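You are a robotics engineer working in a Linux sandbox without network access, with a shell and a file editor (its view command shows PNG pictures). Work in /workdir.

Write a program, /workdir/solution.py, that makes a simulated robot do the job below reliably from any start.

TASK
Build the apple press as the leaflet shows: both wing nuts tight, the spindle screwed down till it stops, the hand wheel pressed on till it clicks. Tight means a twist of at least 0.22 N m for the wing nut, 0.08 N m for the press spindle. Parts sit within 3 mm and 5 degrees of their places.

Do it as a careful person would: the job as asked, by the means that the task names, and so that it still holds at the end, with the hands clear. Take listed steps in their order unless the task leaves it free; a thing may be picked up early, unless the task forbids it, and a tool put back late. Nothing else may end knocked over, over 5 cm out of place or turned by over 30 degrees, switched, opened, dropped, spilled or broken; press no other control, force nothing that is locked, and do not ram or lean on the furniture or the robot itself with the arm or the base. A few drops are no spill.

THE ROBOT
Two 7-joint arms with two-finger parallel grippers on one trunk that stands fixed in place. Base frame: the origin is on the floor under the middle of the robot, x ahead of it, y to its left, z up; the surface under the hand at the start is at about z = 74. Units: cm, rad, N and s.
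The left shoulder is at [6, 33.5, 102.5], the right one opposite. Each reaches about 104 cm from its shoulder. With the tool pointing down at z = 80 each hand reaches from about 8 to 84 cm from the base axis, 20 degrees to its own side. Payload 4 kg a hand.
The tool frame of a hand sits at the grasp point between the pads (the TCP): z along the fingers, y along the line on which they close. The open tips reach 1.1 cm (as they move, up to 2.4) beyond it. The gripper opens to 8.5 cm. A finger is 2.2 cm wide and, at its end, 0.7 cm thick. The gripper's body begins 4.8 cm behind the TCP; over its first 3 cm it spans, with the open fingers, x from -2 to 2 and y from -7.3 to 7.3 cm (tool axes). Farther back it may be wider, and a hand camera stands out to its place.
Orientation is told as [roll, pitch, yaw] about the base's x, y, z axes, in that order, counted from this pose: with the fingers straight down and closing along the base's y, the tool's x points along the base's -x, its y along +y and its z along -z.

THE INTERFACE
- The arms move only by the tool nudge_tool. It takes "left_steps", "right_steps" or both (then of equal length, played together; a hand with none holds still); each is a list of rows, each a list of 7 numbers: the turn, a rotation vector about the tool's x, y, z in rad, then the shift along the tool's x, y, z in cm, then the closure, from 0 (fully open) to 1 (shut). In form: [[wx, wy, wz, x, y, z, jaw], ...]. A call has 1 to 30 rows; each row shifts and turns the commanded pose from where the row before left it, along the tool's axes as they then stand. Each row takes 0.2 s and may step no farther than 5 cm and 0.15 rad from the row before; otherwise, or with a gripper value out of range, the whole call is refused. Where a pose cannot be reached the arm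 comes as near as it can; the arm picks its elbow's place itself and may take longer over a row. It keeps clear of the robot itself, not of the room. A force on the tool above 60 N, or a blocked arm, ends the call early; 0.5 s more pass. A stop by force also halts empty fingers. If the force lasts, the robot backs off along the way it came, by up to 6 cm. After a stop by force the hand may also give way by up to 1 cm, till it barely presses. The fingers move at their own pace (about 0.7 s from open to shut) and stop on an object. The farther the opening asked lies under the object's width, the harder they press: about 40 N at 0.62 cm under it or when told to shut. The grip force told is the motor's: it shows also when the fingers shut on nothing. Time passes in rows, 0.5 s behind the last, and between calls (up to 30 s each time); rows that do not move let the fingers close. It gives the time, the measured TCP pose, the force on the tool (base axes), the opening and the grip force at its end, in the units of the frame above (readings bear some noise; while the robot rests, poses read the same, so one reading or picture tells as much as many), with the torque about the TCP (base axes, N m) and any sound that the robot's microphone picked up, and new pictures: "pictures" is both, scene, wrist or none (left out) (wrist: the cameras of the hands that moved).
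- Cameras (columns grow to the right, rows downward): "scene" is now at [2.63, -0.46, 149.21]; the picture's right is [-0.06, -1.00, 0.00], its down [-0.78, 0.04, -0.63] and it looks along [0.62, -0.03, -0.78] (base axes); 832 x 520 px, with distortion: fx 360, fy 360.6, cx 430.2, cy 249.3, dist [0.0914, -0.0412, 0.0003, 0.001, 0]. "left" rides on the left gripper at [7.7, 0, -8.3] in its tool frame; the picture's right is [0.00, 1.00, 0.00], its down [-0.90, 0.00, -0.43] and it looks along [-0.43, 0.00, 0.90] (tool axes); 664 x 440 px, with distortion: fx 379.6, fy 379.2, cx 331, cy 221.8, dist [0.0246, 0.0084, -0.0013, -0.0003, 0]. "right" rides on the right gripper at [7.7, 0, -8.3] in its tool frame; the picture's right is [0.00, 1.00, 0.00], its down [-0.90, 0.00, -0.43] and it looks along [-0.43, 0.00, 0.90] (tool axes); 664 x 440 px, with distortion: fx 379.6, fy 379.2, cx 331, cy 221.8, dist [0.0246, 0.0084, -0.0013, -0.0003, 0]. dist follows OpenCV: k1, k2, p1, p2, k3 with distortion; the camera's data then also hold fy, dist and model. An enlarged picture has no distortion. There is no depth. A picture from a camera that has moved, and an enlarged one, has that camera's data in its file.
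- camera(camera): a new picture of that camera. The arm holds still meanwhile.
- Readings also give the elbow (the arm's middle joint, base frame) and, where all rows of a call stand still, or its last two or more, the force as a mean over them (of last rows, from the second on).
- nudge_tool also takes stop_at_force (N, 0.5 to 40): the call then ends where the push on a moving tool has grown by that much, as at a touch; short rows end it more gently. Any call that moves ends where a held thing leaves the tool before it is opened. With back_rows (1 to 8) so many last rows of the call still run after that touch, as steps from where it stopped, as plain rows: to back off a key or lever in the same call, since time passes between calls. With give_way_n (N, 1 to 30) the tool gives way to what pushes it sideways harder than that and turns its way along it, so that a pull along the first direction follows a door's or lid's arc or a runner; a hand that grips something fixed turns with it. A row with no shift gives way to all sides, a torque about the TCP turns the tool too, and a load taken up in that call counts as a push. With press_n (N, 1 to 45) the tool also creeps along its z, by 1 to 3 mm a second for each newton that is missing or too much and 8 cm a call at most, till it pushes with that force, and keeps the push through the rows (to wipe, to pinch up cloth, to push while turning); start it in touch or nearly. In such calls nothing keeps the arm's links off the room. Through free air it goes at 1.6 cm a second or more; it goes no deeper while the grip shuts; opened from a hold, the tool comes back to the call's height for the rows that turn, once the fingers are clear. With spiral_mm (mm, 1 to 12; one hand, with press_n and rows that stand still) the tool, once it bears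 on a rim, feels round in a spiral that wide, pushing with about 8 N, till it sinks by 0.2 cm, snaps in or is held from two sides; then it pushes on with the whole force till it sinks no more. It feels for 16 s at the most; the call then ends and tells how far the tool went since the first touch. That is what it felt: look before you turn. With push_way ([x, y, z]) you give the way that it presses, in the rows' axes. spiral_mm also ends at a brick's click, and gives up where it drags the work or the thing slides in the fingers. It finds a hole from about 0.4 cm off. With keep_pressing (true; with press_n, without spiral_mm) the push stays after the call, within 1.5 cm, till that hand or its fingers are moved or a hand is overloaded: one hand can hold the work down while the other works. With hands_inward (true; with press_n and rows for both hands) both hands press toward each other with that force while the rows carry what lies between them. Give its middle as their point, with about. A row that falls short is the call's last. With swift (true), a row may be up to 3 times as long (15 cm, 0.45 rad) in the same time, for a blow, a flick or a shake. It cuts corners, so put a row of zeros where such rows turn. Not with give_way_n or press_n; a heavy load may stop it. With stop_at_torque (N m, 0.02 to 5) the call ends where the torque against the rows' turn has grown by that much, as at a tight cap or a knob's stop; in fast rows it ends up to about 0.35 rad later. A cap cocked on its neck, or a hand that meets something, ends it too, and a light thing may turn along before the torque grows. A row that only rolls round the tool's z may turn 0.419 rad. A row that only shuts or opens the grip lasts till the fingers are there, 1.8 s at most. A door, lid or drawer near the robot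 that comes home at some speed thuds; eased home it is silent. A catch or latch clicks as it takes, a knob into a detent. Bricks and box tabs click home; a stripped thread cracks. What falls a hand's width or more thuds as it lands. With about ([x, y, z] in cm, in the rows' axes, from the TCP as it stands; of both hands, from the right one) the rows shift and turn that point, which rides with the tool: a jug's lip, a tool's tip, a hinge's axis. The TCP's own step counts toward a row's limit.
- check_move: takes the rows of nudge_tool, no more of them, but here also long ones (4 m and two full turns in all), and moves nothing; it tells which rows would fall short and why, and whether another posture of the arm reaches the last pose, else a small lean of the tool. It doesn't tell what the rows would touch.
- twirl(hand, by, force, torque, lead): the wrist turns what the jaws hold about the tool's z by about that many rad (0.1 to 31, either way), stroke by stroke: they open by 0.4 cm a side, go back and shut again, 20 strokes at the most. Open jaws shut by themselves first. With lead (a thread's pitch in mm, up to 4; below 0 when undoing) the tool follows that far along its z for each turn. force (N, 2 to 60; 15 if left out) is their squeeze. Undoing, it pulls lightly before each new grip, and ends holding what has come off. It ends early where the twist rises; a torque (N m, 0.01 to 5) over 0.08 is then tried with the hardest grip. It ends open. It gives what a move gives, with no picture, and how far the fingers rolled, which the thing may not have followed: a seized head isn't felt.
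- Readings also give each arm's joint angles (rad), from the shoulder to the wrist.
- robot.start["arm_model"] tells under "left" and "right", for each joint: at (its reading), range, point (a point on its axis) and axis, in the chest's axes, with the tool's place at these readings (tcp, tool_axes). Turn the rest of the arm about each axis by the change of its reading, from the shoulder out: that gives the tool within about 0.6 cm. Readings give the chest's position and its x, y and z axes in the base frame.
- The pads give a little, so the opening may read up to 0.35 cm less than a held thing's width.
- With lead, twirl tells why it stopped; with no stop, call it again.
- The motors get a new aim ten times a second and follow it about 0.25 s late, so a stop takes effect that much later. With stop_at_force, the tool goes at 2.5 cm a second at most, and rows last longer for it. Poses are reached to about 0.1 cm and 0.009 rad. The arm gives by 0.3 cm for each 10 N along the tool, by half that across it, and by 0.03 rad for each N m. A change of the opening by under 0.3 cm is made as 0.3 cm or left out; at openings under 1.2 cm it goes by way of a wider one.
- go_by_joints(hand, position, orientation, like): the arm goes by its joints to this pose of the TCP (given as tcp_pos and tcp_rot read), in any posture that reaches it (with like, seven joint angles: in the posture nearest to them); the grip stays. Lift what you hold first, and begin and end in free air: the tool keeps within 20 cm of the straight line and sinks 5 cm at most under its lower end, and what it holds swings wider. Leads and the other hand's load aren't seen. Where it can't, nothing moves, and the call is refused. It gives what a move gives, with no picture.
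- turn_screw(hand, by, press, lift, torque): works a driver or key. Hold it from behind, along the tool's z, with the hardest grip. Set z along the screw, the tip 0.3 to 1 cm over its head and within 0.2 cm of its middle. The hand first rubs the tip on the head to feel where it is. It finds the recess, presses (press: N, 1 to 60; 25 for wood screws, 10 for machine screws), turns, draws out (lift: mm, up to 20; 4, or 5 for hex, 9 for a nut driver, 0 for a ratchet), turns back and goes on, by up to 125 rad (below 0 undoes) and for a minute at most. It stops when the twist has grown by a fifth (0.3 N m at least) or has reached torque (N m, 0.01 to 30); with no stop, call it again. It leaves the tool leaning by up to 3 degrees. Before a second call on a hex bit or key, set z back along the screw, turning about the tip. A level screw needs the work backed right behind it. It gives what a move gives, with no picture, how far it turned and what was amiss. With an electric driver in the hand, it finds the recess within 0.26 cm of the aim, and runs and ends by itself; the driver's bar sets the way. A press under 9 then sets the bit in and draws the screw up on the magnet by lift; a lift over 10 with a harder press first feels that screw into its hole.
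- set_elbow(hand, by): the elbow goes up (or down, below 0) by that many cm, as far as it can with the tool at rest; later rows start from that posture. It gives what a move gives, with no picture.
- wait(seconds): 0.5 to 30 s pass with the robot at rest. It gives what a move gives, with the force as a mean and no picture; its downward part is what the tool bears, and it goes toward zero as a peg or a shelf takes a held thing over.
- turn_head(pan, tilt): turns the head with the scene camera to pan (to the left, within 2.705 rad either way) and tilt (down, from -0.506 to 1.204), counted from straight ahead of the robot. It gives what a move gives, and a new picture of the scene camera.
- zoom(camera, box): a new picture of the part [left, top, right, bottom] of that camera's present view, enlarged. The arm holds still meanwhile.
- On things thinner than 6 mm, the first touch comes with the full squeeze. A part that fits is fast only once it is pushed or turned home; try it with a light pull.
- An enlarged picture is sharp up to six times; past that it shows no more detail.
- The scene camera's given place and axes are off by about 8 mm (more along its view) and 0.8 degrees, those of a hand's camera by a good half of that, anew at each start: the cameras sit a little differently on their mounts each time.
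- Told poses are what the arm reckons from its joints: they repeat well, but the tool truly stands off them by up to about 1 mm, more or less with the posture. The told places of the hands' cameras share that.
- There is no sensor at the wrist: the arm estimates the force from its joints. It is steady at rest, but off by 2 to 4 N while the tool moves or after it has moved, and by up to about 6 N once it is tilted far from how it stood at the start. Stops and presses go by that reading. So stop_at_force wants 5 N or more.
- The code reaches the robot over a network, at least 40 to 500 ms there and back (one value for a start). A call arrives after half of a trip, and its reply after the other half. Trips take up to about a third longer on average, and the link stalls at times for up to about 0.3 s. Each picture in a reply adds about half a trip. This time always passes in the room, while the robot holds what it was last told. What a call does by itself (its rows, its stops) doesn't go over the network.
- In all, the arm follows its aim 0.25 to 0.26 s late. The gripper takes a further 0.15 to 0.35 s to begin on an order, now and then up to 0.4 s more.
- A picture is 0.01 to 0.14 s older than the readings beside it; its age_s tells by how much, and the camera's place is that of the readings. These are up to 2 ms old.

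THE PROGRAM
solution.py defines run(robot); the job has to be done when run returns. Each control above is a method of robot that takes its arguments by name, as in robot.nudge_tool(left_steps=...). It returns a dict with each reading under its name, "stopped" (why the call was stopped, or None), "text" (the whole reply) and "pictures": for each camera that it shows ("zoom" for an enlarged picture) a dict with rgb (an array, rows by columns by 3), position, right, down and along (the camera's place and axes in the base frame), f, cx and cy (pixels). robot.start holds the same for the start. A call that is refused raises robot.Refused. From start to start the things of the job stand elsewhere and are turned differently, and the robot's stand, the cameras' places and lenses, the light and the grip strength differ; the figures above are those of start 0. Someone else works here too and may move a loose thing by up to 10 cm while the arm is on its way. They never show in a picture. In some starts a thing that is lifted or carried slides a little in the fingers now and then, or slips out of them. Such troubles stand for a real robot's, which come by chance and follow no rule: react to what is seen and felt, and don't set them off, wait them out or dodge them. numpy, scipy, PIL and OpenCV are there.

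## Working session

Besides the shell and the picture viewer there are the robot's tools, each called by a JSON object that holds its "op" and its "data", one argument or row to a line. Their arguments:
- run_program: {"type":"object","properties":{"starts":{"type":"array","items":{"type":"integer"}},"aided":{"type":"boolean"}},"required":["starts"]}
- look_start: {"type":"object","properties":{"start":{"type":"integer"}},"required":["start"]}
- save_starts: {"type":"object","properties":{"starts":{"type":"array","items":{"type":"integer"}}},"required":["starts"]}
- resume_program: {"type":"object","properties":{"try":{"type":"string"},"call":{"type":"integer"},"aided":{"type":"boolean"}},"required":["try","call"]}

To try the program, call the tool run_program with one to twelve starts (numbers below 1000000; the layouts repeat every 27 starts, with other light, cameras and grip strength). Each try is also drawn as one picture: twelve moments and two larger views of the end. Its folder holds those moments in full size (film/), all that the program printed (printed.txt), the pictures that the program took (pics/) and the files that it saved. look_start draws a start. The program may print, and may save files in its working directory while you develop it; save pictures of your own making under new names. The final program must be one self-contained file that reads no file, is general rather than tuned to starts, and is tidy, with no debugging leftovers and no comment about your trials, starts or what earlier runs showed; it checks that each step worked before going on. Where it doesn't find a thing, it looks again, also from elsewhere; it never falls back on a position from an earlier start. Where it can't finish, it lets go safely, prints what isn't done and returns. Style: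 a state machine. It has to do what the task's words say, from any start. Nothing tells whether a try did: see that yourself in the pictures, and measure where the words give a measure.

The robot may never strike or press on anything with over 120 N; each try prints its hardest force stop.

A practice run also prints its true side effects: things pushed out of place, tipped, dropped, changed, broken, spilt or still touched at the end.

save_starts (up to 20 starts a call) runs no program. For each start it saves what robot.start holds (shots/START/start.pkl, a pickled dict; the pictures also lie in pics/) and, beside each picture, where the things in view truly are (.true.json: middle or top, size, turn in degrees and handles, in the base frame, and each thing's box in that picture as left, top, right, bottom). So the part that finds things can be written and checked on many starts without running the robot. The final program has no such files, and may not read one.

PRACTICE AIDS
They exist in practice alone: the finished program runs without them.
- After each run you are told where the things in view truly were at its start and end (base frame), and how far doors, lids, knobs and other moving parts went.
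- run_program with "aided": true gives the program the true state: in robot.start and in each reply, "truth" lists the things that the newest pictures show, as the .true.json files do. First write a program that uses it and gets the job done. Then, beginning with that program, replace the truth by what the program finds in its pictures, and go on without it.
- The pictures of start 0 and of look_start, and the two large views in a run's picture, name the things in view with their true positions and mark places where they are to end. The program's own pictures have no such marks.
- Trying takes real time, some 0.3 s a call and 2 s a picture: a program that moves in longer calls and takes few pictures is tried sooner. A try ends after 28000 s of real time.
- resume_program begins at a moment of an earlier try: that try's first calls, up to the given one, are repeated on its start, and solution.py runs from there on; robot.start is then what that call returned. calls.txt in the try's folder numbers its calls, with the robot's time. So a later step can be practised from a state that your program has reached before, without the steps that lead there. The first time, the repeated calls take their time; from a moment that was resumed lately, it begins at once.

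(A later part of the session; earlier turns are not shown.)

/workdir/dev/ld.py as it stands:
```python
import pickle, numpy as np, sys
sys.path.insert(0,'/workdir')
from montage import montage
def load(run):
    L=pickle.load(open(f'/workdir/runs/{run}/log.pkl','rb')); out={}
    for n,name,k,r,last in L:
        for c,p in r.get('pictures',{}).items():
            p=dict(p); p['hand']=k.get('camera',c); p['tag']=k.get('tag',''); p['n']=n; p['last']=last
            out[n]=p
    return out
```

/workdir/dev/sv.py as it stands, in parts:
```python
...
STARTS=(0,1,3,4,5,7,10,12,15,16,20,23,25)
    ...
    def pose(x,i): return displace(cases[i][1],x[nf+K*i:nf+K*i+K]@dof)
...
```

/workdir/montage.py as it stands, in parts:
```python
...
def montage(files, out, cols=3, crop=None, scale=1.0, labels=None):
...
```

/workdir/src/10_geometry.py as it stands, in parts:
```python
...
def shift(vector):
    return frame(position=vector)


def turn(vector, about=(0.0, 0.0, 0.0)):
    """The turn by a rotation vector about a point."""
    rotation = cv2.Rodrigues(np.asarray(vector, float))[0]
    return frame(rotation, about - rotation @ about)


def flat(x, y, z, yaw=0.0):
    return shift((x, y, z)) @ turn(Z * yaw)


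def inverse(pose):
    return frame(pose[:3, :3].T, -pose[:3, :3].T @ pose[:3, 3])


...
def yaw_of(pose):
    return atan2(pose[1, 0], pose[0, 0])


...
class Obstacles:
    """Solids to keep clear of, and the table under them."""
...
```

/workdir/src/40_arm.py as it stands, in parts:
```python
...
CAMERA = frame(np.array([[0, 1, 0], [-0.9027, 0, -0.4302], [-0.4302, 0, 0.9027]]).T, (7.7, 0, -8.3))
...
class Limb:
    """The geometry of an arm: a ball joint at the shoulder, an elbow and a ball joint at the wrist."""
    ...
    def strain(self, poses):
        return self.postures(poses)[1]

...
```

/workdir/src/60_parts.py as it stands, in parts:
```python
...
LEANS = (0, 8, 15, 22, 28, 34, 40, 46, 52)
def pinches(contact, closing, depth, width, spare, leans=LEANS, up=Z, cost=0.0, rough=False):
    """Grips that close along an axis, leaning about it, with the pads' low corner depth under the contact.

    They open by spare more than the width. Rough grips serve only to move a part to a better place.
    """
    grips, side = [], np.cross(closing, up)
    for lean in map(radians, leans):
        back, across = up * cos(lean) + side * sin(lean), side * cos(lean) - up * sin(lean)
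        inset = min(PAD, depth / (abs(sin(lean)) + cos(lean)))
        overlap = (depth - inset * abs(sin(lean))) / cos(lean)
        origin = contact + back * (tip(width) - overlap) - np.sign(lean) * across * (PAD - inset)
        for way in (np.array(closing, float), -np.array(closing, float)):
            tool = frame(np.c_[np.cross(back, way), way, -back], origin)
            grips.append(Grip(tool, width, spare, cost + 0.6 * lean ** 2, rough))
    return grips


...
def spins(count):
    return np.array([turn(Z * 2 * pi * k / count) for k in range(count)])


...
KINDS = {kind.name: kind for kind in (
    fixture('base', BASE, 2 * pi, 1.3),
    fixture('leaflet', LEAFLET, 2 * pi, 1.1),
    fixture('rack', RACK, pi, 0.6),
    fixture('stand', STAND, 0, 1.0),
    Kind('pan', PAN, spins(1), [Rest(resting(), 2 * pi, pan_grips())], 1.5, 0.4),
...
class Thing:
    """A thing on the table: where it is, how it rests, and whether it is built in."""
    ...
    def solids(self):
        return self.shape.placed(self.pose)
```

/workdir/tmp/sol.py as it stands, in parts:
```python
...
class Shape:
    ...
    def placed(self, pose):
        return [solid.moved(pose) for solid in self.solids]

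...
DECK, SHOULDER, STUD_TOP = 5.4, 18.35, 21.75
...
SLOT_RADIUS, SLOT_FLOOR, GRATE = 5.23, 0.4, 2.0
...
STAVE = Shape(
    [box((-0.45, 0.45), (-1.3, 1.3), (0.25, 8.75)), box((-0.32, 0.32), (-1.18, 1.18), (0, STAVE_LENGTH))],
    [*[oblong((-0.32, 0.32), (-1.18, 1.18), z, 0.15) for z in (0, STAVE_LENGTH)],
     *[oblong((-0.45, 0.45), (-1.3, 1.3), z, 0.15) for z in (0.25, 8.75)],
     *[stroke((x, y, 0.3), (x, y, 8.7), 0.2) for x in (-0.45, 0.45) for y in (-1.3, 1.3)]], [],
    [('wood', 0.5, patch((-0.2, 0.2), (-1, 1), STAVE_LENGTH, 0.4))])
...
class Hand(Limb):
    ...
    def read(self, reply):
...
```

```bash
cd /workdir; cat build.py dev/hook.py dev/e5.py dev/sv.py; cat tmp/t.py tmp/t3.py; cat montage.py
```

```text
"""python3 build.py [extra dev files...] -> solution.py (with dev hooks unless --final); also tmp/sol.py for import"""
import sys,glob
args=[a for a in sys.argv[1:] if not a.startswith('--')]
src=''.join(open(f).read() for f in sorted(glob.glob('/workdir/src/*.py')))
open('/workdir/tmp/sol.py','w').write(src)
if '--lib' not in sys.argv:
    out=src if '--final' in sys.argv else src+''.join('\n\n'+open(f).read() for f in args)+'\n\n'+open('/workdir/dev/hook.py').read()
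    open('/workdir/solution.py','w').write(out)
# ---- dev hook (not part of the final program)
import pickle as _pk, traceback as _tb, time as _tm
_LOG=open('log.txt','w'); _REC=[]; _STATE={'clock':0,'n':0,'truth':None}
def note(*a):
    with np.printoptions(precision=3,suppress=True,linewidth=200):
        print('[%d %.0f]'%(_STATE['n'],_STATE['clock']),*[('%.3f'%x if isinstance(x,float) else x) for x in a],file=_LOG,flush=True)
class _Proxy:
    def __init__(s,r): s._r=r; s.start=r.start; s.Refused=r.Refused
    def __getattr__(s,name):
        f=getattr(s._r,name)
        def call(**k):
            _STATE['n']+=1
            try: r=f(**k)
            except s.Refused as e:
                _REC.append((name,k,('refused',str(e)))); note('REFUSED',name,e); raise
            _STATE['clock']=r.get('clock',_STATE['clock']); _STATE['truth']=r.get('truth',_STATE['truth'])
            q=dict(r); q['pictures']={c:{**p,'rgb':cv2.imencode('.png',p['rgb'])[1]} for c,p in r.get('pictures',{}).items()}
            _REC.append((name,k,q))
            extra=[l for l in r['text'].split('\n') if l and not l.startswith(('clock','left_','right_','chest','head pan','every row','truth','picture')) and 'joints allow' not in l]
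            if r['stopped'] or (extra and name not in('zoom','camera')): note('  <%s>'%name,r['stopped'],'|'.join(extra)[:400])
            return r
        return call
_run=run
def run(robot):
    try: _run(_Proxy(robot))
    except Exception as e: note(_tb.format_exc()); print('DEV CRASH',repr(e)[:200])
    finally:
        note('cpu',_tm.process_time()); st=dict(robot.start); st['pictures']={}
        _pk.dump((st,_REC),open('rec.pkl','wb'))
def run(robot):
    hands=[Hand(robot,s) for s in ('left','right')]; out={'views':[],'corr':{}}
    def park(h): return h.looking((48,h.sign*48,122),(48,h.sign*48,74),h.sign*0.3)
    for h in hands:
        if h.pose[2,3]<110: h.slide(shift(Z*(110-h.pose[2,3]))@h.aim,3)
    for h in hands:
        T=park(h); note(h.side,h.swing(T,h.postures(T)[0][0]),h.joints,h.postures(T))
    for h in hands:
        note(h.side,'cal',h.calibrate(),h.mount[:3,3]); out['corr'][h.side]=h.correction
        for x,y in ((58,46),(79,46),(79,12),(58,12)):
            T=h.looking((x,h.sign*y,116),(x,h.sign*y,74)); path=h.arc(h.aim,T); ok=h.can_follow(path)
            note(ok,h.follow(path),h.joints,h.postures(T)); p=h.photograph(); out['views'].append((h.side,p,h.pose))
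        h.follow(h.arc(h.aim,park(h)))
    _pk.dump(out,open('survey.pkl','wb'))
import sys,pickle,time,json,glob; sys.path[:0]=['/workdir/tmp','/workdir/dev','/workdir']
from sol import *
from montage import montage
np.set_printoptions(precision=3,suppress=True,linewidth=170)
STARTS=(0,1,3,4,5,7,10,12,15,16,20,23,25)
def survey(s):
    S=pickle.load(open(glob.glob(f'/workdir/runs/0[01][09]_start{s}/survey.pkl')[0],'rb')); f,l=hand_solids(8.5); V=[]
    for h,p,T in S['views']:
        v=View(p,S['corr'][h],[x.moved(T) for x in f+l]); v.rgb=p['rgb']; V.append(v)
    return V
def overlay(v,items,rgb=None,r=0.7):
    im=(v.rgb if rgb is None else rgb).copy()
    for shape,pose,others in items:
        for u in v.project(v.outline(shape,pose,others)[0]): cv2.circle(im,(int(u[0]*16),int(u[1]*16)),int(r*16),(0,255,255),-1,cv2.LINE_AA,4)
    return im
def mosaic(V,z=75,cell=0.2,low=(38,-75),high=(105,75)):
    g=np.stack(np.meshgrid(np.arange(high[1],low[1],-cell),np.arange(high[0],low[0],-cell))[::-1],-1); P=np.dstack([g,np.full(g.shape[:2],z)])
    out=np.zeros(P.shape,np.uint8); best=np.zeros(P.shape[:2])
    for v in V:
        w=v.shows(P.reshape(-1,3)).reshape(best.shape)*unit(v.eye-P)[...,2]; m=w>best; out[m]=sample(v.rgb,v.project(P))[m]; best=np.maximum(best,w)
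    return out
from ld import load
_P=None
def close(n):
    global _P
    _P=_P or load('004_start0'); p=_P[n]; h=p['hand']
    c={'right':[-0.0018,-0.0045,-0.0044,-0.512,-0.12,0.05],'left':[-0.0155,-0.0015,-0.0013,-0.25,-0.12,0.0]}[h]
    T=frame(Rotation.from_euler('xyz',p['last'][h+'_tcp_rot']).as_matrix(),p['last'][h+'_tcp_pos'])@DOWN; f,l=hand_solids(8.5)
    v=View(p,shift(c[3:])@turn(c[:3]),[x.moved(T) for x in f+l]); v.rgb=p['rgb']; return v
from scipy.optimize import least_squares
def measure(cases,build,par,free,spans=(0.25,0.15,0.1,0.06,0.05),dof=LEVEL,quiet=False):
    """cases: list of [views, pose]; build(par)->Shape (same point count!)"""
    par=dict(par); nf=len(free); K=len(dof); x=np.r_[[par[k] for k in free],np.zeros(K*len(cases))]
    def un(x): q=dict(par); q.update(zip(free,x[:nf])); return q
    def pose(x,i): return displace(cases[i][1],x[nf+K*i:nf+K*i+K]@dof)
    for sp in spans:
        sh=build(un(x)); obs=[]
        for i,(V,_) in enumerate(cases):
            T=pose(x,i)
            for v in V:
                e=moved(sh.outline(apply(inverse(T),v.eye)),T); m=v.shows(e[:,:3],sh.placed(T))
                if m.sum()<5: continue
                u=v.project(e[m,:3]); t=unit(v.project(e[m,:3]+.01*e[m,3:])-u); n=np.c_[-t[:,1],t[:,0]]
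                o,c=v.nearest_edges(u,n,max(1.5,sp*v.scale(T[:3,3]))); obs.append((i,v,m,u+n*o[:,None],n,c))
        def res(x):
            s=build(un(x)); R=[]
            for i,v,m,e,n,c in obs:
                T=pose(x,i); R.append(((v.project(apply(T,s.outline(apply(inverse(T),v.eye))[m,:3]))-e)*n).sum(1)*c)
            return np.concatenate(R+[(x-x0)*0.5])
        x0=x.copy(); x=least_squares(res,x,loss='cauchy',f_scale=0.6,max_nfev=8).x
    par=un(x); r=res(x)
    if not quiet: print({k:round(float(par[k]),3) for k in free},'med %.2f'%np.median(np.abs(r[r!=0])))
    return par,[pose(x,i) for i in range(len(cases))]
def Ring(r,z,at=(0,0),n=60,gap=0.):
    a=gap+(2*pi-2*gap)*(np.arange(n)+.5)/n; return np.c_[at[0]+r*np.cos(a),at[1]+r*np.sin(a),np.full(n,z),-np.sin(a),np.cos(a),0*a]
def Seg(a,b,n=10):
    a,b=np.array(a,float),np.array(b,float); return np.c_[a+(b-a)*((np.arange(n)[:,None]+.5)/n),np.tile(unit(b-a),(n,1))]
def Rect(xs,ys,z,n=20):
    c=[(xs[i],ys[j],z) for i,j in ((0,0),(1,0),(1,1),(0,1),(0,0))]; return np.vstack([Seg(a,b,n) for a,b in zip(c,c[1:])])
class Sh(Shape):
    def __init__(s,solids,edges,barrels=()): s.solids=list(solids); s.edges=np.vstack(edges); s.barrels=list(barrels); s.marks=[]
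    def outline(s,eye):
        L=[s.edges]
        for b in s.barrels:
            t=eye[:2]-b.at; sp=acos(min(1,b.radius/hypot(*t)))
            for side in (-1,1):
                f=(*b.at,0)+b.radius*heading(atan2(t[1],t[0])+side*sp); L.append(Seg(f+Z*b.zs[0],f+Z*b.zs[1],12))
        return np.vstack(L)
import sys; sys.path.insert(0,'/workdir/dev')
from sv import *
UP=shift(Z*74)
lie_nut=shift(Z*74.75)@turn(X*pi/2); a=0.125; lie_sp=shift(Z*(74.57))@turn(X*(pi/2-a))
def yaws(period,step): n=ceil(period/step); return np.arange(n)*period/n
K=dict(base=(BASE,UP,np.arange(-.2,.21,.04)),leaflet=(LEAFLET,UP,np.arange(-.5,.51,.03)),rack=(RACK,UP,yaws(pi,.06)),stand=(STAND,UP,[0]),pan=(PAN,UP,yaws(2*pi,.105)),hoop=(HOOP,UP,[0]),plate=(PLATE,UP,[0]),beam=(BEAM,UP,yaws(pi,.05)),cup=(CUP,UP,[0]),wheel=(WHEEL,UP,[0]),spindle=(SPINDLE,lie_sp,yaws(2*pi,.1)),nut=(NUT,lie_nut,yaws(2*pi,.2)))
out={}
for s in STARTS:
    V=survey(s); C=Chart(V,(40,-72),(104,72),0.25); line=''; out[s]={}; t=time.time()
    for k,(sh,rest,ys) in K.items():
        F=C.search(sh,rest,ys,3); n=2 if k=='nut' else 1; out[s][k]=[]
        for sc,T in F[:n]:
            m=fit([(v,sh) for v in V],T,LEVEL*[.3,.3,0,0,0,.1],(0.4,0.25,0.15)); out[s][k].append(m.pose)
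            line+=' %s %.2f/%.2f'%(k[:3],sc,m.support)
        F2=[f for f in C.search(sh,rest,ys,6) if all(distance(f[1],T)>5 for T in out[s][k])] if 0 else F[n:]
        line+='(%.2f)'%F2[0][0]
    print(s,line,'%.0fs'%(time.time()-t),flush=True)
pickle.dump(out,open('/workdir/tmp/found.pkl','wb'))
import sys; sys.path.insert(0,'/workdir/dev')
from sv import *
F=pickle.load(open('/workdir/tmp/found.pkl','rb'))
st=pickle.load(open('/workdir/shots/0/start.pkl','rb')); hands=[Limb(h,st) for h in ('left','right')]
def desc(p):
    if not p: return '----'
    T=p.goal.mate.pose@p.offset@p.grip.tool
    return '%s%d%s/%.1f'%('L' if p.hand.sign>0 else 'R',round(np.degrees(acos(min(1,-T[2,2])))),'e' if p.grip.width==2.6 else '',p.cost)
for s in STARTS:
    t=time.time(); W={k:[Thing(KINDS[k],T) for T in L] for k,L in F[s].items()}; base=W['base'][0]; pan=W['pan'][0]
    W['stave']=[Thing(KINDS['stave'],W['rack'][0].pose@flat(x,y,STAVE_FOOT)) for x,y in POCKETS]
    allt=[t for L in W.values() for t in L]; out=[]
    def obs(th): return Obstacles([x for t in allt if t is not th for x in t.solids()])
    def do(th,goal,final=None):
        p=plan_move(hands,th,goal,obs(th)); th.pose=goal.mate.pose@(goal.offsets[0] if final is None else final); out.append(th.name[:2]+':'+desc(p))
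    do(W['cup'][0],Goal(base,shift(SEAT)@spins(24),1.2)); do(pan,Goal(base,flat(0,0,DECK,pi)[None],2.2))
    slots=[turn(Z*k*pi/5)@shift((SLOT_RADIUS,0,SLOT_FLOOR)) for k in range(10)]; loose=list(W['stave'])
    for k in (5,4,6,3,7,2,8,1,9,0):
        g=Goal(pan,slots[k]@spins(2),2.3); P=[(plan_move(hands,th,g,obs(th)),th) for th in loose]; P=[x for x in P if x[0]] or P
        p,th=min(P,key=lambda x:x[0].cost if x[0] else 0); loose.remove(th); th.pose=pan.pose@slots[k]; out.append('%d:'%k+desc(p))
    do(W['hoop'][0],Goal(pan,shift(Z*8)@spins(24),2.1)); do(W['plate'][0],Goal(pan,shift(Z*GRATE)@spins(24),8.5))
    do(W['beam'][0],Goal(base,shift(Z*SHOULDER)@spins(2),4.1))
    for n,at in zip(W['nut'],POSTS): do(n,Goal(base,shift((*at,STUD_TOP-.2))@spins(24),0.8,1.6),shift((*at,20.35)))
    do(W['spindle'][0],Goal(base,shift(Z*18.15)@spins(24),2.8,1.6),shift(Z*16.1)); do(W['wheel'][0],Goal(base,shift(Z*(16.1+COLLAR))@spins(24),1.8))
    print(s,base.pose[:2,3].round(),' '.join(out),'%.0fs'%(time.time()-t),flush=True)
import sys, numpy as np
from PIL import Image, ImageDraw
def montage(files, out, cols=3, crop=None, scale=1.0, labels=None):
    ims=[]
    for i,f in enumerate(files):
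        im=Image.open(f).convert('RGB') if isinstance(f,str) else Image.fromarray(f)
        if crop: im=im.crop(crop)
        if scale!=1: im=im.resize((int(im.width*scale),int(im.height*scale)),Image.LANCZOS)
        d=ImageDraw.Draw(im); d.text((3,3),labels[i] if labels else (f[-28:] if isinstance(f,str) else str(i)),fill=(255,255,0))
        ims.append(im)
    w=max(i.width for i in ims); h=max(i.height for i in ims)
    rows=(len(ims)+cols-1)//cols
    M=Image.new('RGB',(w*cols,h*rows))
    for i,im in enumerate(ims): M.paste(im,((i%cols)*w,(i//cols)*h))
    M.save(out)
if __name__=='__main__':
    montage(sys.argv[4:],sys.argv[1],int(sys.argv[2]),None,float(sys.argv[3]))
```

View /workdir/start0/pics/000_scene.png

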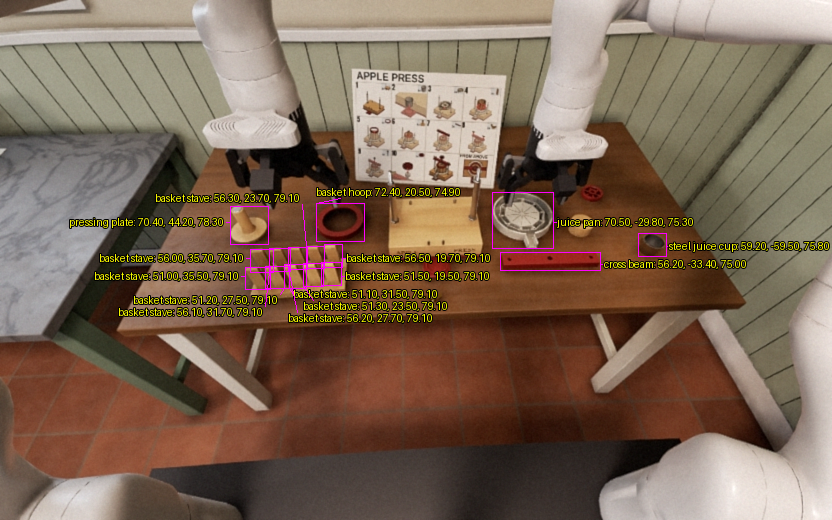

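```bash
cd /workdir; ls runs runs/004* runs/004*/pics tmp pics | head -150
```

```text
pics:

runs:
001_start0
003_start0
004_start0
005_start1
005_start2
005_start3
005_start7
007_start0
008_start0
008_start7
009_start0
010_start1
010_start10
010_start12
010_start15
010_start16
010_start20
010_start23
010_start25
010_start3
010_start4
010_start5
010_start7

runs/004_start0:
calls.txt
film
film.png
log.pkl
pics
printed.txt
solution.py

runs/004_start0/pics:
000_left.json
000_left.png
000_right.json
000_right.png
000_scene.json
000_scene.png
003_zoom.json
003_zoom.png
004_zoom.json
004_zoom.png
007_zoom.json
007_zoom.png
010_zoom.json
010_zoom.png
011_zoom.json
011_zoom.png
014_zoom.json
014_zoom.png
018_right.json
018_right.png
022_right.json
022_right.png
026_right.json
026_right.png
029_right.json
029_right.png
033_right.json
033_right.png
037_right.json
037_right.png
040_right.json
040_right.png
044_zoom.json
044_zoom.png
047_zoom.json
047_zoom.png
051_zoom.json
051_zoom.png
054_zoom.json
054_zoom.png
058_zoom.json
058_zoom.png
061_zoom.json
061_zoom.png
064_zoom.json
064_zoom.png
068_zoom.json
068_zoom.png
071_zoom.json
071_zoom.png
075_zoom.json
075_zoom.png
078_zoom.json
078_zoom.png
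082_zoom.json
082_zoom.png
086_zoom.json
086_zoom.png
089_zoom.json
089_zoom.png
093_zoom.json
093_zoom.png
096_zoom.json
096_zoom.png
097_zoom.json
097_zoom.png
104_zoom.json
104_zoom.png
107_zoom.json
107_zoom.png
111_zoom.json
111_zoom.png
114_zoom.json
114_zoom.png
120_right.json
120_right.png
124_right.json
124_right.png
127_zoom.json
127_zoom.png
130_zoom.json
130_zoom.png
135_left.json
135_left.png
138_left.json
138_left.png
142_left.json
142_left.png
145_left.json
145_left.png
148_left.json
148_left.png
151_left.json
151_left.png
155_left.json
155_left.png
158_zoom.json
158_zoom.png
162_zoom.json
162_zoom.png
165_zoom.json
165_zoom.png
168_zoom.json
168_zoom.png
172_zoom.json
172_zoom.png
175_zoom.json
175_zoom.png
178_zoom.json
178_zoom.png

tmp:
a.png
```

```bash
cd /workdir; python3 - <<'E'
import glob
from montage import montage
f=sorted(glob.glob('runs/004_start0/pics/*.png'))[3:]
montage(f,'tmp/a.png',8,None,0.3,[x[-13:-4] for x in f])
E
ls runs/001_start0/pics runs/003_start0/pics | tr '\n' ' '
```

```text
runs/001_start0/pics: 000_left.json 000_left.png 000_right.json 000_right.png 000_scene.json 000_scene.png 001_zoom.json 001_zoom.png 002_zoom.json 002_zoom.png 003_zoom.json 003_zoom.png 004_zoom.json 004_zoom.png 005_zoom.json 005_zoom.png 006_zoom.json 006_zoom.png 007_zoom.json 007_zoom.png 008_zoom.json 008_zoom.png 009_zoom.json 009_zoom.png 010_zoom.json 010_zoom.png  runs/003_start0/pics: 000_left.json 000_left.png 000_right.json 000_right.png 000_scene.json 000_scene.png 002_right.json 002_right.png 006_right.json 006_right.png 010_right.json 010_right.png 012_right.json 012_right.png 013_right.json 013_right.png 014_right.json 014_right.png 016_right.json 016_right.png 017_right.json 017_right.png 018_right.json 018_right.png 020_zoom.json 020_zoom.png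 021_right.json 021_right.png 022_right.json 022_right.png 023_right.json 023_right.png 023_scene.json 023_scene.png 
```

View /workdir/tmp/a.png

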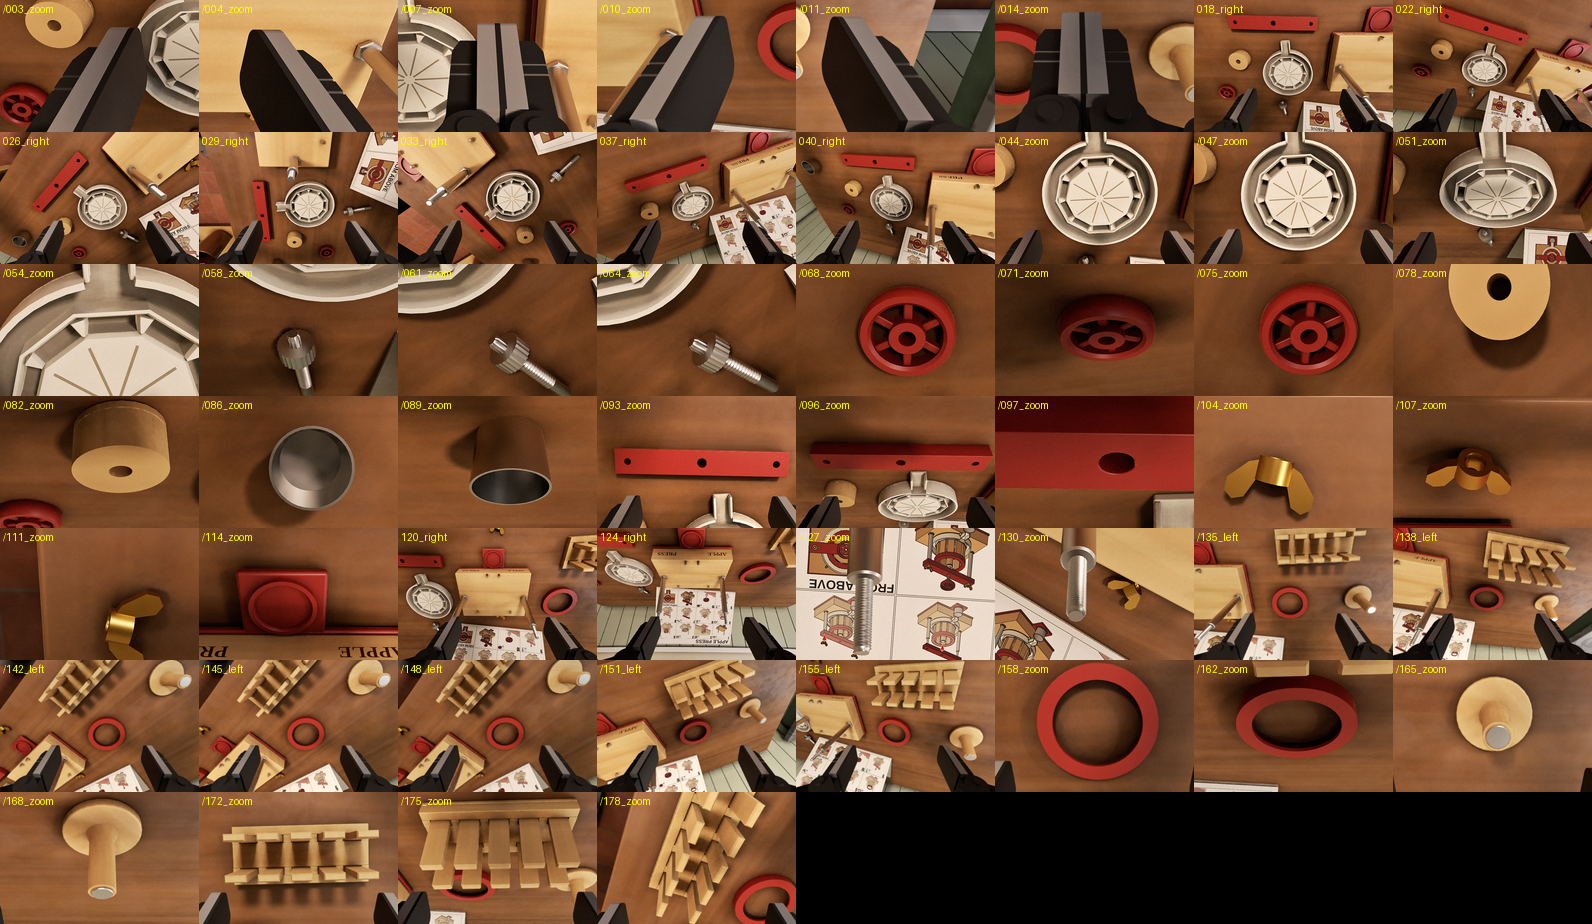

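```bash
cd /workdir; python3 - <<'E'
import glob
from montage import montage
f=sorted(glob.glob('runs/001_start0/pics/0*zoom.png'))
montage(f,'tmp/a.png',4,None,0.5,[x[-13:-4] for x in f])
E
```

```text
(no output)
```

View /workdir/tmp/a.png

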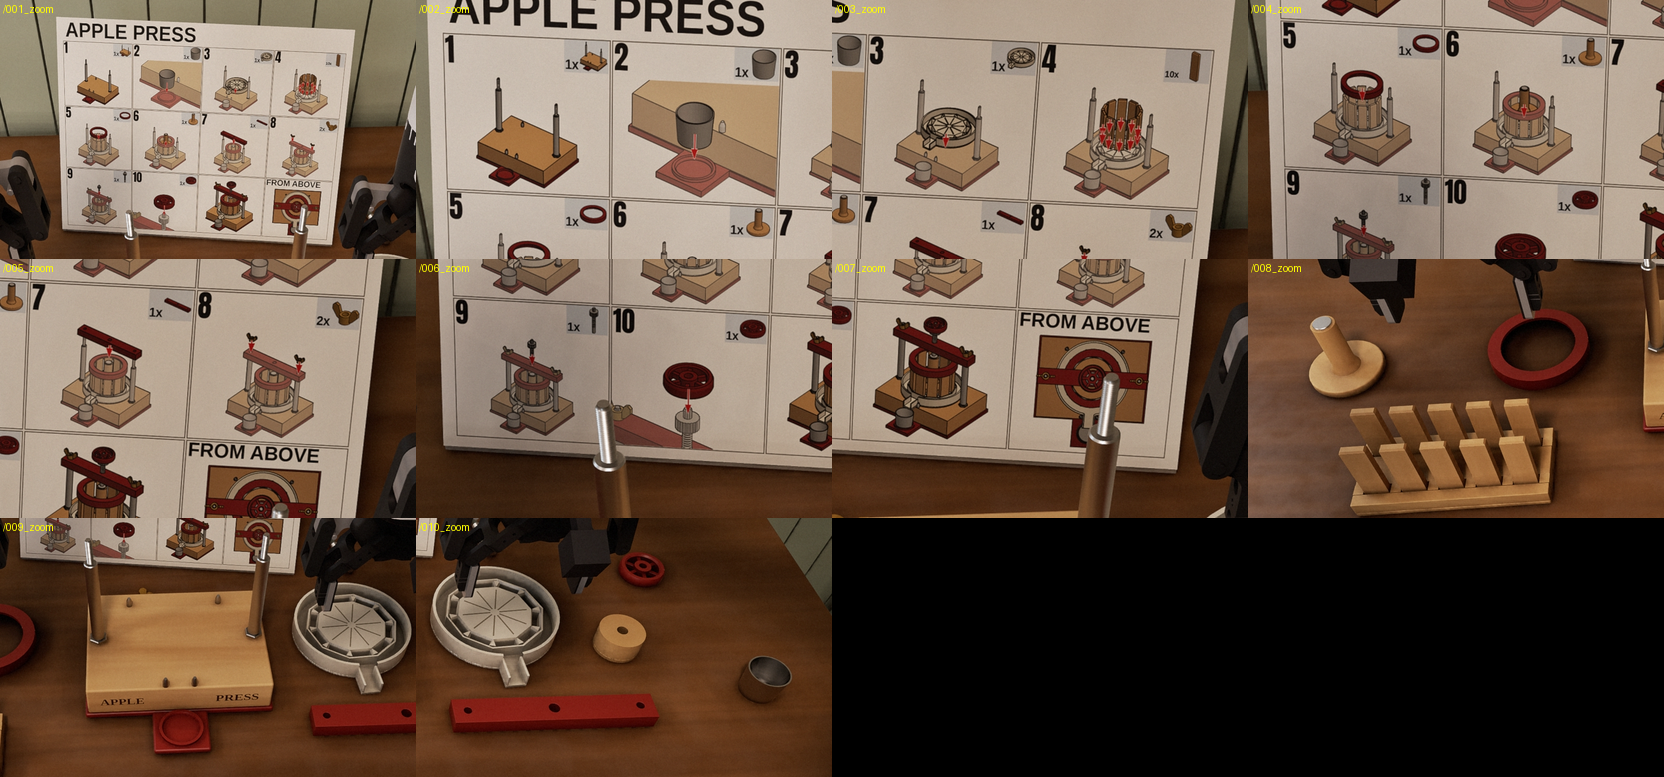

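```bash
cd /workdir; cat > src/70_plans.py <<'E'


# ------------------------------------------------------------------------------- planning

Goal = namedtuple('Goal', 'mate offsets rise sweep rest', defaults=[0.0, None])
Plan = namedtuple('Plan', 'cost thing hand grip goal offset')
LEAST_ROOM, GOOD_ROOM = 0.08, 0.5
STAND_OFF, BACK_OFF, LIFT = 9.0, 3.0, 2.5
DETOUR = 3.0


def backed(tools, length):
    return tools @ shift(-Z * length)


def lifted(poses, height):
    return shift(Z * height) @ poses


def pick_way(poses, tools):
    """The poses that a hand passes as it takes a part."""
    held = poses @ tools
    return [held, backed(held, 1.2), backed(held, BACK_OFF), lifted(held, LIFT)]


def place_way(poses, tools, goal):
    """The poses that a hand passes as it puts a part down, turns it if it has to, and leaves."""
    held = poses @ tools
    turned = [poses @ turn(-Z * goal.sweep * share) @ tools for share in (0.5, 1.0) if goal.sweep]
    return [held, lifted(held, goal.rise), lifted(held, goal.rise / 2), *turned, backed([held, *turned][-1], BACK_OFF)]


class Holds:
    """What it costs to hold a part: a row for each hand and grip, a column for each pose.

    The costs begin as those of the arm's posture. Tight places are added where a plan needs to know.
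    """

    def __init__(self, rows, poses, obstacles, goal=None):
        self.rows, self.obstacles = rows, obstacles
        tools = np.array([grip.tool for _, grip in rows])[:, None]
        self.ways = np.stack(place_way(poses, tools, goal) if goal else pick_way(poses, tools), 2)
        lean, slant = (np.arccos(np.clip(-(self.ways[:, :, 0] @ eye)[..., 2, 2], -1, 1)) for eye in (np.eye(4), CAMERA))
        self.costs = np.where(lean < 1.25, 0.4 * lean ** 2 + 1.5 * np.maximum(slant - 0.5, 0) ** 2, np.inf)
        for (hand, grip), costs, ways in zip(rows, self.costs, self.ways):
            upright = costs < np.inf
            if upright.any():
                costs[upright] += hand.strain(ways[upright]).reshape(upright.sum(), -1).max(1) + grip.cost / 2
        self.checked = np.zeros(self.costs.shape, bool)

    def holds(self, row, column):
        """Tells whether a cost is final. If it was not, it is so afterwards."""
        if self.checked[row, column]:
            return True
        (hand, grip), room = self.rows[row], GOOD_ROOM
        for tool, gap in itertools.product(self.ways[row, column], (grip.width + grip.spare, grip.width)):
            room = hand.room(tool, gap, self.obstacles, room) if room >= LEAST_ROOM else room
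        self.costs[row, column] += 2 * (1 - room / GOOD_ROOM) ** 2 if room >= LEAST_ROOM else np.inf
        self.checked[row, column] = True
        return False

    def best(self, row):
        """The least final cost of a row, and its column."""
        while self.costs[row].min() < np.inf and not self.holds(row, self.costs[row].argmin()):
            pass
        return self.costs[row].min(), self.costs[row].argmin()


def takes(hands, thing, obstacles, rough=False):
    rows = [(hand, grip) for hand in hands for grip in thing.rest.grips if rough or not grip.rough]
    return Holds(rows, thing.pose @ thing.kind.twins, obstacles)


def make_plan(cost, thing, take, row, goal, column):
    (hand, grip), twin = take.rows[row], thing.kind.twins[take.best(row)[1]]
    return Plan(cost, thing, hand, grip._replace(tool=twin @ grip.tool), goal, goal.offsets[column] @ inverse(twin))


def plan_direct(hands, thing, goal, obstacles, limit=np.inf):
    """The best way to take a part straight to its goal, if there is one that costs less than limit."""
    take = takes(hands, thing, obstacles, rough=goal.rest is not None)
    put = Holds(take.rows, goal.mate.pose @ goal.offsets, obstacles, goal)
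    while True:
        totals = take.costs.min(1) + put.costs.min(1)
        row = totals.argmin()
        if totals[row] >= limit:
            return None
        if take.holds(row, take.costs[row].argmin()) and put.holds(row, put.costs[row].argmin()):
            return make_plan(totals[row], thing, take, row, goal, put.costs[row].argmin())


def plan_detour(hands, thing, stage, goal, obstacles, limit=np.inf):
    """The best way to put a part down at one of the stage's places, from where it can go to its goal."""
    def usable(holds):
        return [row for row in range(len(holds.rows)) if holds.best(row)[0] < np.inf]

    take = takes(hands, thing, obstacles, rough=True)
    put = Holds([(hand, grip) for hand in hands for grip in stage.rest.grips if not grip.rough],
                goal.mate.pose @ goal.offsets, obstacles, goal)
    firsts, seconds = usable(take), usable(put)
    if not firsts or not seconds or not len(stage.offsets):
        return None
    places, twins = stage.mate.pose @ stage.offsets, thing.kind.twins
    leave = Holds([take.rows[row] for row in firsts], places, obstacles, stage)
    fetch = Holds([put.rows[row] for row in seconds], (places[:, None] @ twins).reshape(-1, 4, 4), obstacles)
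    while True:
        there = leave.costs + take.costs.min(1)[firsts, None]
        onward = (fetch.costs + put.costs.min(1)[seconds, None]).reshape(len(seconds), len(places), len(twins))
        totals = DETOUR + there.min(0) + onward.min((0, 2))
        place = totals.argmin()
        if totals[place] >= limit:
            return None
        first, (second, twin) = there[:, place].argmin(), divmod(onward[:, place].argmin(), len(twins))
        if leave.holds(first, place) and fetch.holds(second, place * len(twins) + twin):
            return make_plan(totals[place], thing, take, firsts[first], stage, place)
E
python3 - <<'E'
import re
p='/workdir/src/60_parts.py'; s=open(p).read()
s=s.replace("cost + 0.6 * lean ** 2, rough","cost, rough")
open(p,'w').write(s)
E
python3 build.py --lib
cat > tmp/t4.py <<'E'
import sys; sys.path.insert(0,'/workdir/dev')
from sv import *
st=pickle.load(open('/workdir/shots/0/start.pkl','rb')); hands=[Limb(h,st) for h in ('left','right')]
slots=[turn(Z*k*pi/5)@shift((SLOT_RADIUS,0,SLOT_FLOOR)) for k in range(10)]
grips=pinches((0, 0, 8.0), X, 1.1, 0.9, 1.0,LEANS+(58,64)) + pinches((0, 0.35, 8.35), X, 0.65, 0.9, 0.8,LEANS+(58,64), cost=0.3)+ pinches((0, 0, 8.0), Y, 1.0, 2.6, 1.0, cost=0.3)
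rows=[(h,g) for h in hands for g in grips]
for bx in (67.65,72.65):
  for by in (-5,0,5,10,15):
    base=Thing(KINDS['base'],flat(bx,by,74)); pan=Thing(KINDS['pan'],base.pose@flat(0,0,DECK,pi)); out=[]
    for k in (3,4,5,6,7):
        r=[]
        for nb in ((),(k-1,),(k+1,),(k-1,k+1)):
            ob=Obstacles(base.solids()+pan.solids()+[s for j in nb for s in STAVE.placed(pan.pose@slots[j%10])])
            H=Holds(rows,pan.pose@slots[k]@spins(2),ob,Goal(pan,None,2.3))
            while H.costs.min()<np.inf:
                i,j=np.unravel_index(H.costs.argmin(),H.costs.shape)
                if H.holds(i,j): break
            h,g=rows[i]
            r.append('-' if H.costs.min()==np.inf else '%s%d%s/%.1f'%('LR'[h.sign<0],round(np.degrees(acos(min(1,-g.tool[2,2])))),'e'*(g.width>2),H.costs.min()))
        out.append('%d: '%k+' '.join(r))
    print(bx,by,' | '.join(out),flush=True)
E
time python3 tmp/t4.py
```

```text
67.65 -5 3: R8/0.2 R8/0.2 R0/0.7 R0/0.7 | 4: R15/0.2 R15/0.2 R8/0.5 R8/0.5 | 5: R22e/0.2 R46/0.6 L46/0.9 R46/0.9 | 6: R22e/0.2 L15/1.4 L15/1.0 L15/1.4 | 7: R22e/0.2 - L8/1.0 -
67.65 0 3: L28e/0.2 R8/0.4 R0/1.4 R0/1.4 | 4: L22e/0.2 R15/0.5 R15/1.0 R15/1.0 | 5: R22e/0.2 R46/0.7 L46/0.7 R46/1.0 | 6: R22e/0.2 L15/1.0 L15/0.5 L15/1.0 | 7: R28e/0.2 L0/1.4 L8/0.4 L0/1.4
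67.65 5 3: L22e/0.2 R8/1.0 - - | 4: L22e/0.2 R15/1.0 R15/1.4 R15/1.4 | 5: L22e/0.2 R46/0.9 L46/0.6 L46/0.9 | 6: L15/0.2 L8/0.5 L15/0.2 L8/0.5 | 7: L8/0.2 L0/0.7 L8/0.2 L0/0.7
67.65 10 3: L15e/0.2 L8/0.6 L0/1.4 L0/1.4 | 4: L15e/0.2 L15/1.6 L15/2.1 L15/2.1 | 5: L15e/0.2 L46/0.9 L28/0.5 L46/0.9 | 6: L15/0.2 L8/0.2 L15/0.2 L8/0.2 | 7: L8/0.2 L0/0.3 L8/0.2 L0/0.3
67.65 15 3: L15e/0.2 L8/0.3 L0/0.7 L0/0.7 | 4: L15e/0.2 L15/0.8 L8/0.9 L8/0.9 | 5: L15e/0.2 L46/0.9 L28/0.5 L46/0.9 | 6: L8/0.1 L8/0.1 L8/0.1 L8/0.1 | 7: L0/0.1 L0/0.1 L0/0.1 L0/0.1
72.65 -5 3: L46e/0.4 R8/1.2 - - | 4: L34e/0.3 R15/1.4 R15/1.8 R15/1.8 | 5: R28e/0.2 - - - | 6: R28e/0.2 - - - | 7: R34e/0.3 - - -
72.65 0 3: L40e/0.3 - - - | 4: L28e/0.3 - - - | 5: L34e/0.3 - - - | 6: R28e/0.3 - - - | 7: R40e/0.3 - - -
72.65 5 3: L34e/0.3 - - - | 4: L28e/0.2 - - - | 5: L28e/0.2 - - - | 6: R34e/0.3 L15/1.8 L15/1.4 L15/1.8 | 7: R46e/0.4 - L8/1.2 -
72.65 10 3: L34e/0.3 - - - | 4: L22e/0.2 - - - | 5: L22e/0.2 - - - | 6: L34e/0.3 L15/1.4 L15/1.0 L15/1.4 | 7: R46e/0.5 - L8/0.8 -
72.65 15 3: L28e/0.3 L8/1.5 - - | 4: L22e/0.2 - - - | 5: L22e/0.2 - - - | 6: L28e/0.2 L15/1.2 L15/0.7 L15/1.2 | 7: L8/0.5 - L8/0.5 -
real	0m10.807s
user	0m10.728s
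sys	0m0.091s
```

```bash
cd /workdir; python3 - <<'E'
import sys; sys.path.insert(0,'/workdir/dev')
from sv import *
F=pickle.load(open('/workdir/tmp/found.pkl','rb'))
for s in STARTS: print(s,F[s]['base'][0][:2,3], 'rack',F[s]['rack'][0][:2,3],round(np.degrees(yaw_of(F[s]['rack'][0]))), pickle.load(open(f'/workdir/shots/{s}/start.pkl','rb'))['chest position'])
E
python3 - <<'E'
import json,glob
for s in range(27):
    f=glob.glob(f'/workdir/shots/{s}/pics/*scene.true.json')[0]; d=json.load(open(f))
    if s==0: print(json.dumps(d)[:900])
E
```

```text
0 [67.643 -4.978] rack [53.957 27.466] 2 [-0.02, 0.01, 102.49]
1 [67.559  4.945] rack [54.977 38.079] 1 [0.0, 0.01, 102.49]
3 [72.634  4.926] rack [55.88  35.015] 7 [-0.01, -0.01, 102.48]
4 [67.559  4.941] rack [57.14  34.913] 1 [0.01, -0.0, 102.48]
5 [67.688 10.035] rack [54.2  37.91] 155 [0.01, 0.01, 102.48]
7 [67.695 15.028] rack [60.672 41.529] -2 [-0.0, -0.01, 102.48]
10 [67.638 14.985] rack [60.348 41.751] 1 [-0.03, 0.02, 102.47]
12 [67.69  -5.033] rack [54.338 21.564] 167 [-0.0, 0.01, 102.48]
15 [67.617 10.082] rack [53.687 39.929] 2 [-0.01, 0.0, 102.5]
16 [67.725 15.049] rack [57.377 46.216] 5 [-0.01, -0.02, 102.48]
20 [72.682 -0.031] rack [60.034 25.782] 2 [-0.01, 0.0, 102.48]
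23 [67.705 10.181] rack [61.708 34.913] 176 [-0.0, -0.02, 102.48]
25 [72.605  0.06 ] rack [57.032 26.422] 10 [-0.01, -0.01, 102.48]
{"time_s": 0.0, "things": [{"name": "steel juice cup", "centre": [59.2, -59.5, 75.8], "size": [4.8, 4.8, 3.6], "yaw": 124.0, "tilt": 0, "foot_top_z": [74.0, 77.6], "box": [638, 233, 666, 256]}, {"name": "juice pan", "centre": [70.5, -29.8, 75.3], "size": [16.0, 18.8, 2.6], "yaw": -86.0, "tilt": 0, "foot_top_z": [74.0, 76.6], "box": [492, 192, 553, 248]}, {"name": "basket stave", "centre": [51.0, 35.5, 79.1], "size": [2.6, 0.9, 9.0], "yaw": -88.0, "tilt": 0, "foot_top_z": [74.6, 83.6], "box": [245, 267, 270, 289]}, {"name": "basket stave", "centre": [51.1, 31.5, 79.1], "size": [2.6, 0.9, 9.0], "yaw": -88.0, "tilt": 0, "foot_top_z": [74.6, 83.6], "box": [265, 266, 289, 288]}, {"name": "basket stave", "centre": [51.2, 27.5, 79.1], "size": [2.6, 0.9, 9.0], "yaw": -88.0, "tilt": 0, "foot_top_z": [74.6, 83.6], "box": [284, 264, 306, 288]}, {"name": "basket stave", "centre": [51.3, 23.5, 79.1],
```

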